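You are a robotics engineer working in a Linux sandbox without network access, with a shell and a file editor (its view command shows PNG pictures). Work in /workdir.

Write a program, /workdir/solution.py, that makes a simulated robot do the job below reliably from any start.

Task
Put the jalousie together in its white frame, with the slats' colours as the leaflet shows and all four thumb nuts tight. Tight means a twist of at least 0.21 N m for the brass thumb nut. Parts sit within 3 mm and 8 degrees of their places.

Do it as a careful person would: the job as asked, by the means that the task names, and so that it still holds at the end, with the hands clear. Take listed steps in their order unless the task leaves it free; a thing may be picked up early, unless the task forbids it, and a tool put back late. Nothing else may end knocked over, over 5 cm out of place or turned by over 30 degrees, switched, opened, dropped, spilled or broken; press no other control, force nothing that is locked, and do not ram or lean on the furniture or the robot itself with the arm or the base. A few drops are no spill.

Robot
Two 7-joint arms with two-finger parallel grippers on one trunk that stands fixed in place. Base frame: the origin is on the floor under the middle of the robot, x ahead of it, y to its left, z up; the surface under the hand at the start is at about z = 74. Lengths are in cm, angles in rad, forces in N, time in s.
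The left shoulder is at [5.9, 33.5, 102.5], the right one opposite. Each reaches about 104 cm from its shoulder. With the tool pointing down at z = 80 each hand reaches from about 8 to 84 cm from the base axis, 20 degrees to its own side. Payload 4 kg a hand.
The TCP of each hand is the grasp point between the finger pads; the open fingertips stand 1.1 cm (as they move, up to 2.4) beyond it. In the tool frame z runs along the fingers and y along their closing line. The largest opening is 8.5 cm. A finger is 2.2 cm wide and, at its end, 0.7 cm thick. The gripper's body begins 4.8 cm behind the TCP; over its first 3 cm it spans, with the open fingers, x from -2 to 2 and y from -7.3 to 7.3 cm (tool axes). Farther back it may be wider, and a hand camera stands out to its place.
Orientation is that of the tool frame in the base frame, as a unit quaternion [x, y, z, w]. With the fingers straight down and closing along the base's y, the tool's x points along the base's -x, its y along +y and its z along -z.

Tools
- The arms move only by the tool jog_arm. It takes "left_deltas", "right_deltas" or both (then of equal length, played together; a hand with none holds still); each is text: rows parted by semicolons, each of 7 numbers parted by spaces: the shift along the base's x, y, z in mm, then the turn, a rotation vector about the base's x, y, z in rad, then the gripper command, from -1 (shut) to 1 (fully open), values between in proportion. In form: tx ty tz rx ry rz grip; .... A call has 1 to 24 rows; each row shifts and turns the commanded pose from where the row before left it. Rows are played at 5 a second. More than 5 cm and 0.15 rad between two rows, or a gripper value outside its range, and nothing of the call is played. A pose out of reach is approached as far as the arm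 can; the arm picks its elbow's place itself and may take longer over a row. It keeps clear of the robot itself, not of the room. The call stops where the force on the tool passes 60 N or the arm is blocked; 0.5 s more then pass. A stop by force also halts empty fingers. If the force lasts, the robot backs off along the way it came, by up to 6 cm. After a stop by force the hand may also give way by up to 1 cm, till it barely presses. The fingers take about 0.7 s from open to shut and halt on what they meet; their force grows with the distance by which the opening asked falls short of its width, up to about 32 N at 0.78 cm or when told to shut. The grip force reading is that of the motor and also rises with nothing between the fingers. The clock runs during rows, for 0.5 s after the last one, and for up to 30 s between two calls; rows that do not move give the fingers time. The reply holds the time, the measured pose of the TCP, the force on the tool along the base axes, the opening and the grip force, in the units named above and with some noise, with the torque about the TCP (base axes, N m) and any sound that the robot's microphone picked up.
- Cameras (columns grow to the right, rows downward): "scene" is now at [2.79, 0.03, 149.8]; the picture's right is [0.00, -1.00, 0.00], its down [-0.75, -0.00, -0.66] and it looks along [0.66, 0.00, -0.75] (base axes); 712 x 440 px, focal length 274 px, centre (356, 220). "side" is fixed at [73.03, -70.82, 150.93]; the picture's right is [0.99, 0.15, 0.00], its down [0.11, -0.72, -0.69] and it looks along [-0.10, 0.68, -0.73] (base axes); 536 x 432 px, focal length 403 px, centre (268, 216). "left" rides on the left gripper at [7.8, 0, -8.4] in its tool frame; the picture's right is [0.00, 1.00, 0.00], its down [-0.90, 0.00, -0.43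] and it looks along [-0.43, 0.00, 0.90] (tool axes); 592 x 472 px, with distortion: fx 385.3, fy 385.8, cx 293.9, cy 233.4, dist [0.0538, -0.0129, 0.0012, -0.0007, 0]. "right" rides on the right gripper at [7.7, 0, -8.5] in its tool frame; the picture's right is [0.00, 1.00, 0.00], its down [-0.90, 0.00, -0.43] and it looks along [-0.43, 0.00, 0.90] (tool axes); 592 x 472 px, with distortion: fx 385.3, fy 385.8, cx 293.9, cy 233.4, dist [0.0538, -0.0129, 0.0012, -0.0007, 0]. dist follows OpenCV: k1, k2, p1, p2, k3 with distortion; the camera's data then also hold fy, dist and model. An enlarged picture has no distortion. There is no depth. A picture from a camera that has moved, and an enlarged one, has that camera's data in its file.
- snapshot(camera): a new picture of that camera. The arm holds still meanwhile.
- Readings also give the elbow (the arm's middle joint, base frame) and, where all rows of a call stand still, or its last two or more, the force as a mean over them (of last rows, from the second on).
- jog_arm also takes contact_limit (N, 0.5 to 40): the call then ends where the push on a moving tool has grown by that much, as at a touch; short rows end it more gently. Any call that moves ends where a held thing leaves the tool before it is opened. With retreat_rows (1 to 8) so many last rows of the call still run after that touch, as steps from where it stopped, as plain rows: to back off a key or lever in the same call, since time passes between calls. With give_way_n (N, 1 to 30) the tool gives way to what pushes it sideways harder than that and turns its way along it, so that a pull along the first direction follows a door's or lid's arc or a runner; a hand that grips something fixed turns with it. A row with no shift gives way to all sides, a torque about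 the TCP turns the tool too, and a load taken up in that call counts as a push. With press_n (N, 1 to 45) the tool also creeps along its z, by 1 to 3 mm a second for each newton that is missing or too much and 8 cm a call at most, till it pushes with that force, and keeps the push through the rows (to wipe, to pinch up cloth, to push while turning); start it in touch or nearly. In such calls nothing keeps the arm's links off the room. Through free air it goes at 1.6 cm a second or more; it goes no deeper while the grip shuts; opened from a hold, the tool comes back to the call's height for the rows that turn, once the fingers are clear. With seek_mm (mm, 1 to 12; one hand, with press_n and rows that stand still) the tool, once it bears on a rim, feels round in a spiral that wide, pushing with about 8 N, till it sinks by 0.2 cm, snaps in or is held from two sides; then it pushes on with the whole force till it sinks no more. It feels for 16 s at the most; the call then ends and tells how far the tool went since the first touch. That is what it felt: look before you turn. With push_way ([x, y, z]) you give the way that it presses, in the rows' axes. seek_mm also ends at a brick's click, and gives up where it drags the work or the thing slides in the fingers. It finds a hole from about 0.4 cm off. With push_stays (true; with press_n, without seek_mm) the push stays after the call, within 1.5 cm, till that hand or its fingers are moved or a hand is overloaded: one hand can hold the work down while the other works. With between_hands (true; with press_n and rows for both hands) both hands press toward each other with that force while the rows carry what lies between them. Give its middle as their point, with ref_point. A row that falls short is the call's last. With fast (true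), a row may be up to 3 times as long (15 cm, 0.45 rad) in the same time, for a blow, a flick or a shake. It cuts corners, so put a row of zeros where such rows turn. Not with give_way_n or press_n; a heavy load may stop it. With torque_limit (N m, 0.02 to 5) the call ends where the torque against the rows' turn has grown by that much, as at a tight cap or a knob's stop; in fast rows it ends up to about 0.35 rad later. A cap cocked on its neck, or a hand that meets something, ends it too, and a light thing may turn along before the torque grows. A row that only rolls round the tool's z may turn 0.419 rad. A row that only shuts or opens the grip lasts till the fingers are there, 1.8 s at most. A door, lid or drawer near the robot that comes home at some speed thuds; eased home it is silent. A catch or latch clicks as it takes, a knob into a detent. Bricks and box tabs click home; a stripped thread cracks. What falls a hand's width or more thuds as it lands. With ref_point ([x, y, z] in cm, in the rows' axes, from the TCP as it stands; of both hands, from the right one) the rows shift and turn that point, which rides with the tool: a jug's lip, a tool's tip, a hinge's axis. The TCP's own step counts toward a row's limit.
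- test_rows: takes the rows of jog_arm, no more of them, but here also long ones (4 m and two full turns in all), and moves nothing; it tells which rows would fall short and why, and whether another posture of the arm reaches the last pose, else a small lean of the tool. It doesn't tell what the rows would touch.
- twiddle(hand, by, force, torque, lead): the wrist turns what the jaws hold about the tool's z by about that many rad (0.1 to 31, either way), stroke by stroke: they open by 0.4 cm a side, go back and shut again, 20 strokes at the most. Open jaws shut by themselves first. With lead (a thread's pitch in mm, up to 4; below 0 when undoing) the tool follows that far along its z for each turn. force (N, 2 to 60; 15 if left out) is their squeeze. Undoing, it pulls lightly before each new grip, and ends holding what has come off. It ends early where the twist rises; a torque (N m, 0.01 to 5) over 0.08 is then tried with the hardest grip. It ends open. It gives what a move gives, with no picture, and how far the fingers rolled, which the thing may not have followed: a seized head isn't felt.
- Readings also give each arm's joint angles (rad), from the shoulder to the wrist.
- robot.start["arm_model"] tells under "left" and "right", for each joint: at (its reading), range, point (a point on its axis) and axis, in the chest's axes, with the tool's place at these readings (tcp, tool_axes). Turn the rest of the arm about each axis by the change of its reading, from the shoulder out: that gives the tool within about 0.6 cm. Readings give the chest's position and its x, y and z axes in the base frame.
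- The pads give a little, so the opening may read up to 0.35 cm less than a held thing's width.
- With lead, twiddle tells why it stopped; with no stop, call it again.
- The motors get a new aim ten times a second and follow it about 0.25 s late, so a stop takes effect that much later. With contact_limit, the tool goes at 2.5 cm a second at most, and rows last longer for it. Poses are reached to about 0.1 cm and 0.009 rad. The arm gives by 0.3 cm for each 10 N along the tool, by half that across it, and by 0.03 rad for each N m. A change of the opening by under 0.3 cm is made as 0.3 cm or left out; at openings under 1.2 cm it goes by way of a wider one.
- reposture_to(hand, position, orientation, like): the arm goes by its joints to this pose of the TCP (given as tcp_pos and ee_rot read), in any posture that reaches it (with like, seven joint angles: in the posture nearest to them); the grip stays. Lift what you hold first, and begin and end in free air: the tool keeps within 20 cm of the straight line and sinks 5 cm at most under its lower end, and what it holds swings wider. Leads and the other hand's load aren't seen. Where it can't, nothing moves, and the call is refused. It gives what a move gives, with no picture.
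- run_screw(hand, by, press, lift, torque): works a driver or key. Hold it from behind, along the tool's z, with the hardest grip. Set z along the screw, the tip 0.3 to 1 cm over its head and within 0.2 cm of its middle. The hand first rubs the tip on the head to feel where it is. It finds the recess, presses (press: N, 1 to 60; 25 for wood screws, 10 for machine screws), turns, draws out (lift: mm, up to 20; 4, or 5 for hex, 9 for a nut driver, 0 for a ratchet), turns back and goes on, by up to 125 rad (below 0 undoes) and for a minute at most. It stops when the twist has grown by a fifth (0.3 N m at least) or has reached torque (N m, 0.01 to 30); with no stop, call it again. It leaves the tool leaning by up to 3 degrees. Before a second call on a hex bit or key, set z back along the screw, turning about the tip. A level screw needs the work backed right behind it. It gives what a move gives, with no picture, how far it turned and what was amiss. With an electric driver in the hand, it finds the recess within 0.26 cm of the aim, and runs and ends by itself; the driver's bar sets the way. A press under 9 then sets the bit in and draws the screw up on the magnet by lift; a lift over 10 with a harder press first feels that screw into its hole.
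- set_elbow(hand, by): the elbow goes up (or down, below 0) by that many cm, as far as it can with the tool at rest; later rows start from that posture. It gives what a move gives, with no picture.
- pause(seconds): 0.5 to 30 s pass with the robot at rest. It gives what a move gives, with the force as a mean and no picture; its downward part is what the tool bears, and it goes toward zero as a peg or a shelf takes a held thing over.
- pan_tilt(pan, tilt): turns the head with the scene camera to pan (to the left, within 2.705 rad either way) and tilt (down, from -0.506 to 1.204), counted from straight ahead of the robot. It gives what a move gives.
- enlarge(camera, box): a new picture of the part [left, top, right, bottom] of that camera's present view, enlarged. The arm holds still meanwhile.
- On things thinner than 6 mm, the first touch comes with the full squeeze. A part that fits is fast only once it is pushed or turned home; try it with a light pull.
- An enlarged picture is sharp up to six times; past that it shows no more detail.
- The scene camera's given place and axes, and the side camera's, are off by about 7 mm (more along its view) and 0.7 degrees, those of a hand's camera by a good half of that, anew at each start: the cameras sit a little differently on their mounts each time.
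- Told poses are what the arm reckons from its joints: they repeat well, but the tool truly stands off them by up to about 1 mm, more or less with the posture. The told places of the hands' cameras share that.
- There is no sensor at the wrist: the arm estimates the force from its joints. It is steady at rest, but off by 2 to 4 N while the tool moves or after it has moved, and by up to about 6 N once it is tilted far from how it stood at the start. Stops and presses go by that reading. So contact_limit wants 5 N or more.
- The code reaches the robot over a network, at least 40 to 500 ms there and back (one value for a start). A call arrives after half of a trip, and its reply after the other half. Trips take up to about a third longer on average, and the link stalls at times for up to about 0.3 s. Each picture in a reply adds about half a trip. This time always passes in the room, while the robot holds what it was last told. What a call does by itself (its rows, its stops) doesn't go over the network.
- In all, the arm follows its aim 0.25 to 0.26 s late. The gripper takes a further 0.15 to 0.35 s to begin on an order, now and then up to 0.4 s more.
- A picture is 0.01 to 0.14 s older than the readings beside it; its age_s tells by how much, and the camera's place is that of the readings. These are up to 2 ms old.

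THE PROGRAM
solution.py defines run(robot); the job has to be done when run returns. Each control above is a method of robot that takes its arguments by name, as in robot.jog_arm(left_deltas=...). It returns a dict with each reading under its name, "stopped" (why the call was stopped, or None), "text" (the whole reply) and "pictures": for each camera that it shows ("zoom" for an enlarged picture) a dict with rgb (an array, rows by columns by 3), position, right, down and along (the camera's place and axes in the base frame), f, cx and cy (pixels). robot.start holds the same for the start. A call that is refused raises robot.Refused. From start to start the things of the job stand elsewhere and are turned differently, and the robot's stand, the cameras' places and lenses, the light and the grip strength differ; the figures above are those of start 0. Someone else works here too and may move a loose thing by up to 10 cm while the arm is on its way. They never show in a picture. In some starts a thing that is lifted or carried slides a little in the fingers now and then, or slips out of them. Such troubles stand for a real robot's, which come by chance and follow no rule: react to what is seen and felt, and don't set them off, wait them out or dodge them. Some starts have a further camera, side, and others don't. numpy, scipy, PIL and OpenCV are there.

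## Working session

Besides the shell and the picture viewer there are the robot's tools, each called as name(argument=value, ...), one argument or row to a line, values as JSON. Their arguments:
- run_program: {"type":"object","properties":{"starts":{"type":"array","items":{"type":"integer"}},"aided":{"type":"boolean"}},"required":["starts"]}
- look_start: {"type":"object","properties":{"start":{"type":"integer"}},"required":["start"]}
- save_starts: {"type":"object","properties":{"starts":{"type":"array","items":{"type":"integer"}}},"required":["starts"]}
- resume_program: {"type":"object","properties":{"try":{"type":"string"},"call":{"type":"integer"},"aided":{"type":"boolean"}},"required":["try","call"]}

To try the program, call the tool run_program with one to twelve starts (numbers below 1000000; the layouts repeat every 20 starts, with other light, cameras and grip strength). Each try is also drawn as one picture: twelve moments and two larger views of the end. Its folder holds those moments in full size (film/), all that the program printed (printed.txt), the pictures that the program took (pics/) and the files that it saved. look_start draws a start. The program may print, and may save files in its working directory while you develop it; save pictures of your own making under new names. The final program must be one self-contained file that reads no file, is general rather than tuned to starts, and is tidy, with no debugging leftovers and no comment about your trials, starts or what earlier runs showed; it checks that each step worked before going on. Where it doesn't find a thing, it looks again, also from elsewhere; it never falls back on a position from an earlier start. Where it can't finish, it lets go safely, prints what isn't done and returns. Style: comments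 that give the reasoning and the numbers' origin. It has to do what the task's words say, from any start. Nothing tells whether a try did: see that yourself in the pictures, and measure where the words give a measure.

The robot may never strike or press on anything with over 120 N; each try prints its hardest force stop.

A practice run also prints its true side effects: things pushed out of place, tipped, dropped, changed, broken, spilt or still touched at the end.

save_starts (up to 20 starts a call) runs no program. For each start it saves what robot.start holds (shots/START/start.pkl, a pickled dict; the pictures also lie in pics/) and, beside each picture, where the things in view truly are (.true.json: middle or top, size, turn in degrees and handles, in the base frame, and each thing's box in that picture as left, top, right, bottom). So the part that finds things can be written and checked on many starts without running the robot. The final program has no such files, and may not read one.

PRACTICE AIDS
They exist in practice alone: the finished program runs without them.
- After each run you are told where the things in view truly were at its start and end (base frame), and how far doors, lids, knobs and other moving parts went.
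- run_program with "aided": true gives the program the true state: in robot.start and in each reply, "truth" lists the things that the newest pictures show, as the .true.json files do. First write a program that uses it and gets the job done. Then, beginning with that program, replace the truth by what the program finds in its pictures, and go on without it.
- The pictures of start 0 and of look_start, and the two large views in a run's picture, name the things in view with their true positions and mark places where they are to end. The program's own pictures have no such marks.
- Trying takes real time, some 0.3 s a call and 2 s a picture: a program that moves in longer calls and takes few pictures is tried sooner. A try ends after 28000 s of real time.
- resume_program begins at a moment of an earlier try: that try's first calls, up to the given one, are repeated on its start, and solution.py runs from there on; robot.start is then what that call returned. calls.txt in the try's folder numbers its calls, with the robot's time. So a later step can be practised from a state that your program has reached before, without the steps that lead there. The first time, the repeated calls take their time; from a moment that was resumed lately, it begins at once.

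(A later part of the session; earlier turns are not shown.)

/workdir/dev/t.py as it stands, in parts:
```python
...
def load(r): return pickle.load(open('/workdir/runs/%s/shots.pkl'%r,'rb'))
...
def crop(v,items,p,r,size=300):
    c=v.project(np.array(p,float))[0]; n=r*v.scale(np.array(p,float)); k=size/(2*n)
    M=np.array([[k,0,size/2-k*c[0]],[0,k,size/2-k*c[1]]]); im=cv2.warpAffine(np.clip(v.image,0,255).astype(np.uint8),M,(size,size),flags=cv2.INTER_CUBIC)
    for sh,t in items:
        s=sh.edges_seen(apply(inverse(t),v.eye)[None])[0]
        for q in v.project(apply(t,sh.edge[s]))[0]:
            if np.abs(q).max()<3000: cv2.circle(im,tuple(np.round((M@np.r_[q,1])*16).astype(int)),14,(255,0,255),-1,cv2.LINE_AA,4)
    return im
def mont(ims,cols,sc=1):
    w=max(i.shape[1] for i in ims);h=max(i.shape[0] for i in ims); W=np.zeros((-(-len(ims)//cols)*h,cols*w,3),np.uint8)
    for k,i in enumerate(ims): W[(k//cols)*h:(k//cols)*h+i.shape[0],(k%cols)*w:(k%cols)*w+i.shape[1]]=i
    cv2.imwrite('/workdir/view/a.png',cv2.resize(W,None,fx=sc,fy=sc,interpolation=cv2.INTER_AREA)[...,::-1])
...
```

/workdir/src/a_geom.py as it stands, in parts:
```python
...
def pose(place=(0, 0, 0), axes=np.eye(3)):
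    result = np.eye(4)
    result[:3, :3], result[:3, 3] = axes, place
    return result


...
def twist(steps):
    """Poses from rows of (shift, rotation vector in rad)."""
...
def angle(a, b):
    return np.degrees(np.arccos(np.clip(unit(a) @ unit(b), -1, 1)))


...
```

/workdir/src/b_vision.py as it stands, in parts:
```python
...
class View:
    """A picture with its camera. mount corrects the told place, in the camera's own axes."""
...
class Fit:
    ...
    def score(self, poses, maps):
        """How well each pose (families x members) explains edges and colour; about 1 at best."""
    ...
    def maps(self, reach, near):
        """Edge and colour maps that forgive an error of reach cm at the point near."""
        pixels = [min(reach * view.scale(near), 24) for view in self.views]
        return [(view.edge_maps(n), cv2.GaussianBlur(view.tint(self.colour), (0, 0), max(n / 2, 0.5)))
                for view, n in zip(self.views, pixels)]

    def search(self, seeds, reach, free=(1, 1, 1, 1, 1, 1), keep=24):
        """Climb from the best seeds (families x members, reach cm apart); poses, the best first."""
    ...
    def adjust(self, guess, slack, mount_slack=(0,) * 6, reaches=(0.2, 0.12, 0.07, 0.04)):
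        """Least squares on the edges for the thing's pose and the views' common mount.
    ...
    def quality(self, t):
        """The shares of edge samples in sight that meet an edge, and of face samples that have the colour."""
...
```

View /workdir/view/a.png

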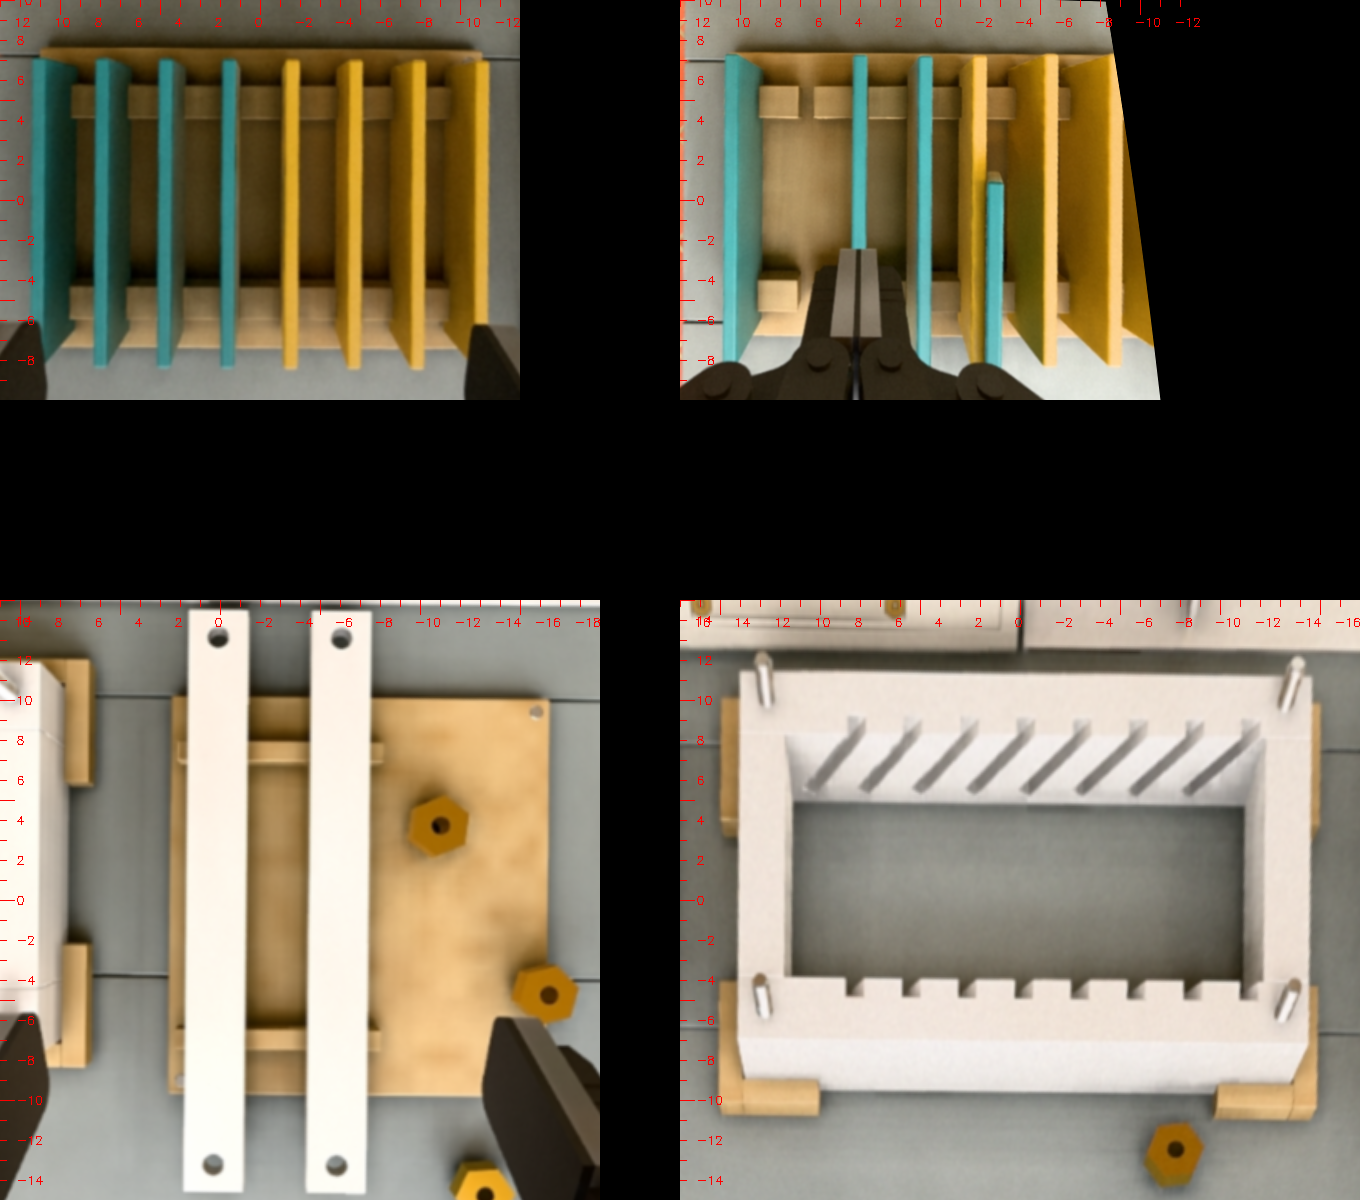

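```bash
cd /workdir; cat >> dev/t.py <<'E'
import os
if os.path.exists('/workdir/dev/cal.pkl'): C=pickle.load(open('/workdir/dev/cal.pkl','rb'))
_S={}
def V(r,i):
    if r not in _S: _S[r]=load(r)
    s=_S[r][i]; return View(s,s['cam'],C[r][1][s['cam']])
E
cat > dev/t4.py <<'E'
exec(open('/workdir/dev/t.py').read())
ims=[]
rng=np.random.default_rng(1)
for r,idx in (('010_start0',(12,13,14,15)),('010_start10',(12,13,14,15)),('010_start19',(12,13,14,15))):
    vs=[V(r,i) for i in idx]; nuts=sorted([t for t in _S[r][11]['truth'] if 'nut' in t['name']],key=lambda t:-t['tilt'])
    for k in (0,1):
        t0=time.time(); views=vs[2*k:2*k+2]; c=np.array(nuts[k]['centre'])+rng.normal(size=3)*.25
        f=Fit(views,NUT,'yellow')
        Rs=Rotation.random(300,random_state=0).as_matrix()
        seeds=np.array([twist([(x,y,z,0,0,0) for x,y,z in itertools.product((0,-.4,.4),repeat=3)])@pose(c,R) for R in Rs])
        P=f.search(seeds,.4,keep=16); t1=time.time()
        A=[f.adjust(p,(.3,.3,.3,10,10,10),reaches=(.12,.07,.04)) for p in P[:5]]; Q=np.array([f.quality(a) for a in A]); sc=f.score(np.array(A)[:,None],f.maps(.04,c))[:,0]
        b=A[int(np.argmax(sc))]
        print(r,nuts[k]['centre'],nuts[k]['tilt'],'->',b[:3,3],round(angle(b[:3,2],UP),1),sc,Q[:,0],Q[:,1],[round(angle(a[:3,2],UP)) for a in A],round(t1-t0,1),round(time.time()-t1,1))
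        ims+=[crop(v,[(NUT,b)],b[:3,3],2.2) for v in views]
mont(ims,4)
E
python3 dev/t4.py
```

```text
010_start0 [67.0, -39.7, 75.2] 49 -> [ 66.988 -39.59   75.207] 48.7 [0.666 0.666 0.666 0.462 0.464] [0.857 0.871 0.864 0.51  0.505] [0.973 0.973 0.973 0.943 0.943] [49, 49, 49, 132, 132] 1.2 0.2
010_start0 [58.8, 4.9, 74.9] 0 -> [58.845  4.993 74.931] 0.4 [0.631 0.632 0.631 0.632 0.632] [0.974 0.972 0.965 0.972 0.972] [0.956 0.956 0.955 0.956 0.956] [0, 0, 0, 0, 0] 1.1 0.2
010_start10 [50.4, -41.7, 75.3] 90 -> [ 50.495 -41.775  75.266] 90.7 [0.65  0.653 0.656 0.657 0.65 ] [0.945 0.95  0.95  0.945 0.95 ] [0.989 0.989 0.989 0.989 0.989] [91, 91, 91, 91, 91] 1.3 0.2
010_start10 [46.9, -42.9, 74.9] 0 -> [ 46.974 -42.986  74.827] 0.5 [0.695 0.545 0.537 0.545 0.548] [0.961 0.53  0.534 0.541 0.538] [0.962 0.969 0.984 0.969 0.969] [0, 180, 180, 180, 180] 1.1 0.2
010_start19 [41.4, -13.3, 74.9] 0 -> [ 41.343 -13.259  74.882] 0.7 [0.68  0.669 0.683 0.669 0.682] [0.922 0.93  0.914 0.93  0.93 ] [0.92  0.9   0.923 0.9   0.92 ] [1, 1, 1, 1, 1] 1.3 0.2
010_start19 [38.0, -40.1, 74.9] 0 -> [ 37.936 -40.085  74.923] 0.9 [0.694 0.694 0.694 0.681 0.694] [0.938 0.938 0.945 0.945 0.953] [0.948 0.948 0.948 0.927 0.948] [1, 1, 1, 1, 1] 1.4 0.2
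```

View /workdir/view/a.png

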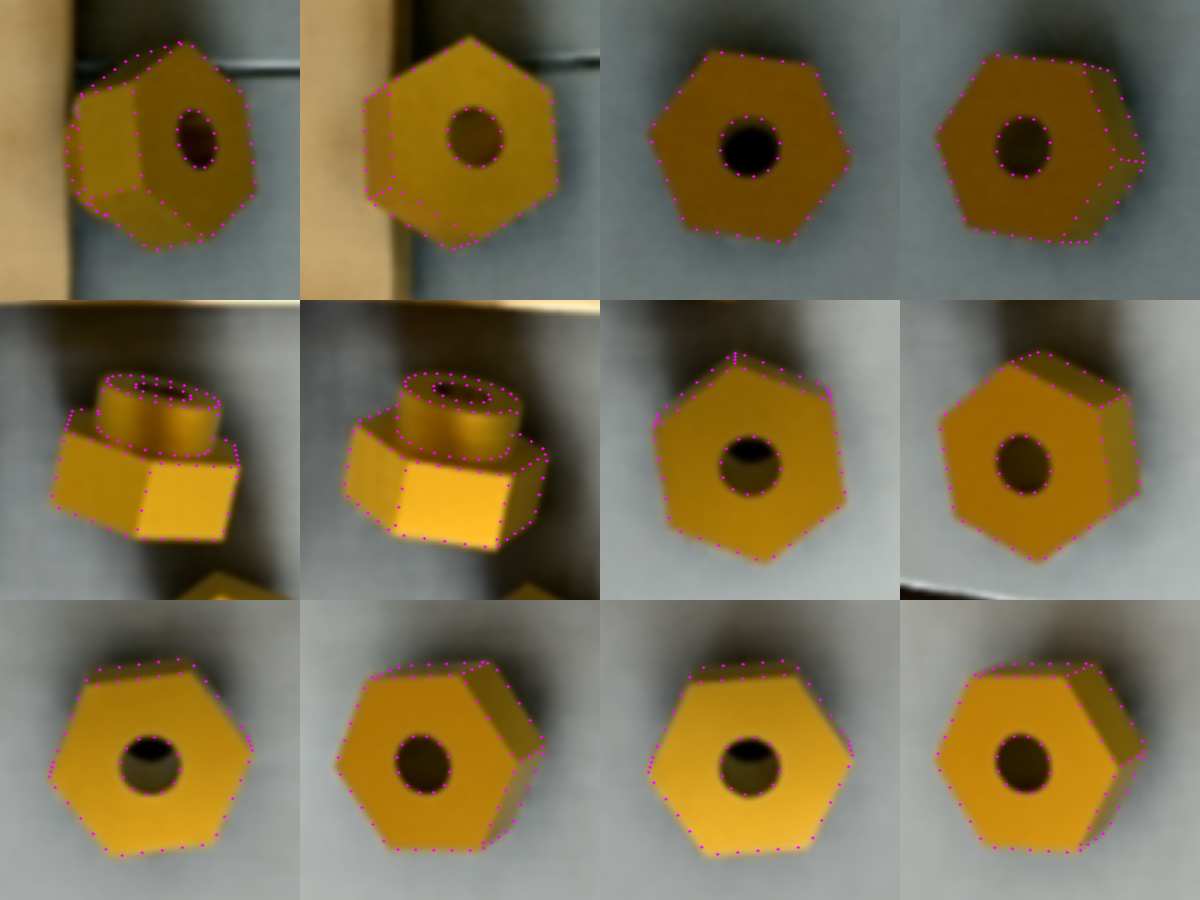

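```bash
cd /workdir; ls runs/010_start0/pics | head -8; cat runs/010_start0/pics/$(ls runs/010_start0/pics | grep json | sed -n 8p) | head -c 600; echo; python3 - <<'E'
import pickle
S=pickle.load(open('runs/010_start0/shots.pkl','rb'))
print({k:v for k,v in S[5].items() if k not in('rgb','truth','read')}); print(S[2]['rgb'].shape,{k:v for k,v in S[2].items() if k not in('rgb','truth','read')})
s=pickle.load(open('shots/0/start.pkl','rb')); print(s['arm_model']['left']['axis'],s['arm_model']['left']['point'])
for i in range(20):
    s=pickle.load(open(f'shots/{i}/start.pkl','rb')); print(i,s['left_tcp_pos'],s['right_tcp_pos'],s['right_ee_rot'],s['chest position'],round(s['pictures']['scene']['f']),s['pictures']['scene']['rgb'].shape[:2],round(s['pictures']['right']['f']))
E
cat dev/e5.py | head -40; grep -n "torque\|T \[" runs/009_start1/printed.txt | cut -c1-260 | tail -8
```

```text
000_left.json
000_left.png
000_right.json
000_right.png
000_scene.json
000_scene.png
000_side.json
000_side.png
{"position": [2.45, 0.0, 149.33], "right": [0.0002, -1.0, 0.0], "down": [-0.7844, -0.0002, -0.6203], "along": [0.6203, 0.0002, -0.7844], "f": 1097.1, "cx": 24.0, "cy": 316.0, "age_s": 0.033}
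{'position': array([ 72.17,  -0.44, 104.28]), 'right': array([ 2.0e-04, -1.0e+00, -3.6e-03]), 'down': array([-1.0e+00, -2.0e-04,  8.7e-03]), 'along': array([-0.0087,  0.0036, -1.    ]), 'f': 385.3, 'cx': 293.9, 'cy': 233.4, 'fy': 385.8, 'dist': array([ 0.0538, -0.0129,  0.0012, -0.0007,  0.    ]), 'model': 'radial', 'age_s': 0.038, 'tag': 'calR', 'cam': 'right'}
(440, 712, 3) {'position': array([  2.45,   0.  , 149.33]), 'right': array([ 2.e-04, -1.e+00,  0.e+00]), 'down': array([-7.844e-01, -2.000e-04, -6.203e-01]), 'along': array([ 6.203e-01,  2.000e-04, -7.844e-01]), 'f': 1097.1, 'cx': 352.0, 'cy': 316.0, 'age_s': 0.036, 'tag': 'over0', 'cam': 'scene'}
[[0.0, 0.0, -1.0], [-0.1142, 0.9935, 0.0], [0.3238, 0.0372, 0.9454], [0.3057, 0.9415, -0.1418], [0.9383, -0.3232, -0.1233], [0.3257, 0.9455, 0.0001], [-0.0005, 0.0003, -1.0]] [[6.0, 33.0, -12.84], [5.94, 33.53, 0.0], [12.68, 34.95, 19.89], [19.29, 35.13, 39.87], [38.66, 27.8, 37.39], [48.59, 24.35, 36.08], [48.57, 24.34, 19.34]]
0 [48.56, 24.35, 107.61] [52.25, -14.92, 102.93] [0.0, 1.0, 0.0, 0.0] [0.0, -0.01, 102.48] 274 (440, 712) 385
1 [53.87, 25.33, 99.33] [50.53, -19.95, 104.54] [-0.001, 1.0, 0.0, 0.0] [-0.0, 0.01, 102.49] 296 (440, 712) 385
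2 [47.36, 26.67, 108.72] [52.84, -12.63, 99.25] [0.0, 1.0, 0.001, 0.0] [-0.02, 0.0, 102.47] 365 (440, 712) 385
3 [47.83, 25.83, 107.54] [43.49, -14.76, 109.12] [0.0, 1.0, 0.0, 0.0] [0.02, -0.01, 102.48] 264 (440, 712) 385
4 [47.17, 26.98, 102.63] [43.33, -15.41, 107.98] [0.0, 1.0, 0.0, 0.001] [-0.0, -0.01, 102.47] 263 (440, 712) 385
5 [53.71, 32.19, 100.12] [44.7, -10.71, 106.32] [0.001, 1.0, -0.001, -0.001] [-0.0, -0.0, 102.47] 271 (440, 712) 385
6 [49.05, 23.36, 105.1] [43.5, -14.96, 106.64] [0.0, 1.0, 0.0, -0.001] [0.01, 0.01, 102.47] 364 (440, 712) 385
7 [47.17, 27.03, 100.96] [52.68, -13.44, 100.69] [0.0, 1.0, -0.001, 0.0] [-0.02, 0.0, 102.5] 303 (440, 712) 385
8 [47.67, 25.92, 99.86] [44.8, -10.34, 107.2] [0.001, 1.0, 0.001, -0.001] [-0.0, -0.0, 102.46] 282 (440, 712) 385
9 [51.01, 18.89, 102.13] [46.43, -28.25, 105.68] [0.0, 1.0, 0.0, 0.001] [-0.0, -0.0, 102.47] 325 (440, 712) 385
10 [44.78, 10.5, 104.88] [41.79, -19.2, 109.28] [0.0, 1.0, 0.001, 0.001] [0.0, 0.0, 102.47] 305 (440, 712) 385
11 [31.51, 56.74, 105.03] [43.66, -14.36, 104.88] [0.0, 1.0, 0.0, -0.001] [-0.02, 0.0, 102.48] 267 (440, 712) 385
12 [33.08, 54.92, 106.15] [49.38, -22.67, 105.38] [0.001, 1.0, 0.001, 0.0] [-0.0, 0.01, 102.5] 270 (440, 712) 385
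13 [48.81, 23.91, 105.0] [43.02, -16.09, 108.37] [-0.001, 1.0, 0.0, 0.0] [-0.01, -0.0, 102.48] 285 (440, 712) 385
14 [44.38, 11.99, 106.63] [43.28, -15.45, 105.9] [0.0, 1.0, 0.0, 0.001] [0.01, -0.0, 102.49] 309 (440, 712) 385
15 [42.01, 18.7, 107.84] [44.2, -12.61, 108.29] [0.0, 1.0, 0.0, 0.0] [0.0, 0.01, 102.48] 317 (440, 712) 385
16 [41.72, 19.3, 107.42] [48.31, -24.94, 103.01] [0.002, 1.0, 0.001, 0.002] [0.01, -0.01, 102.46] 280 (440, 712) 385
17 [48.55, 24.35, 105.1] [43.16, -16.02, 105.37] [0.001, 1.0, 0.001, -0.001] [-0.01, 0.01, 102.47] 363 (440, 712) 385
18 [41.94, 18.88, 108.11] [48.72, -24.08, 105.07] [0.001, 1.0, 0.0, 0.0] [0.0, -0.01, 102.48] 331 (440, 712) 385
19 [48.62, 24.3, 107.05] [47.42, -26.55, 106.11] [0.0, 1.0, 0.0, 0.001] [-0.02, 0.01, 102.48] 277 (440, 712) 385
def run(robot):
    b=Bot(robot); h='right'; U=np.array([0,0,1.]); A=np.array([56.5,-17.98,79.28+2.7]); L=25
    def P(yaw): return (A-Rz(yaw)@[.7,0,0],ori(yaw,L))
    def Y():
        R=b.pose(h)[1]; return np.degrees(np.arctan2(R[0,1],-R[1,1]))
    y=56; step=20; n=0
    for k in range(45):
        if y<15: 
            b.go(h,[P(y+10*i) for i in range(1,7)]); y+=60
        b.go(h,[(N,N,-1)]); y-=step
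        b.go(h,[P(y)]+[(N,N)]*3); r=b.r; y1=Y(); b.extra()
        b.go(h,[(N,N,gcmd(3.6))]+[(N,N)]*5); r2=b.r; b.extra()
        dT=r[h+'_torque'][2]-r2[h+'_torque'][2]
        if dT>.16: step=6
        if step==6:
            n+=1
            b.snap('scene'); t=min(things(b.truth,'nut'),key=lambda t:np.linalg.norm(np.array(t['centre'])-A))
            print(k,'yaw %.1f %.1f'%(y1,Y()),'Tz',r[h+'_torque'][2],'dT %.2f'%dT,'dF',(np.array(r[h+'_ft_force'])-r2[h+'_ft_force']).round(1),'gap',r[h+'_finger_gap'],t['yaw'],t['centre'][2],r['stopped'])
            if n>=16: break
        else: print(k,y,'%.2f'%dT,end='; ')
```

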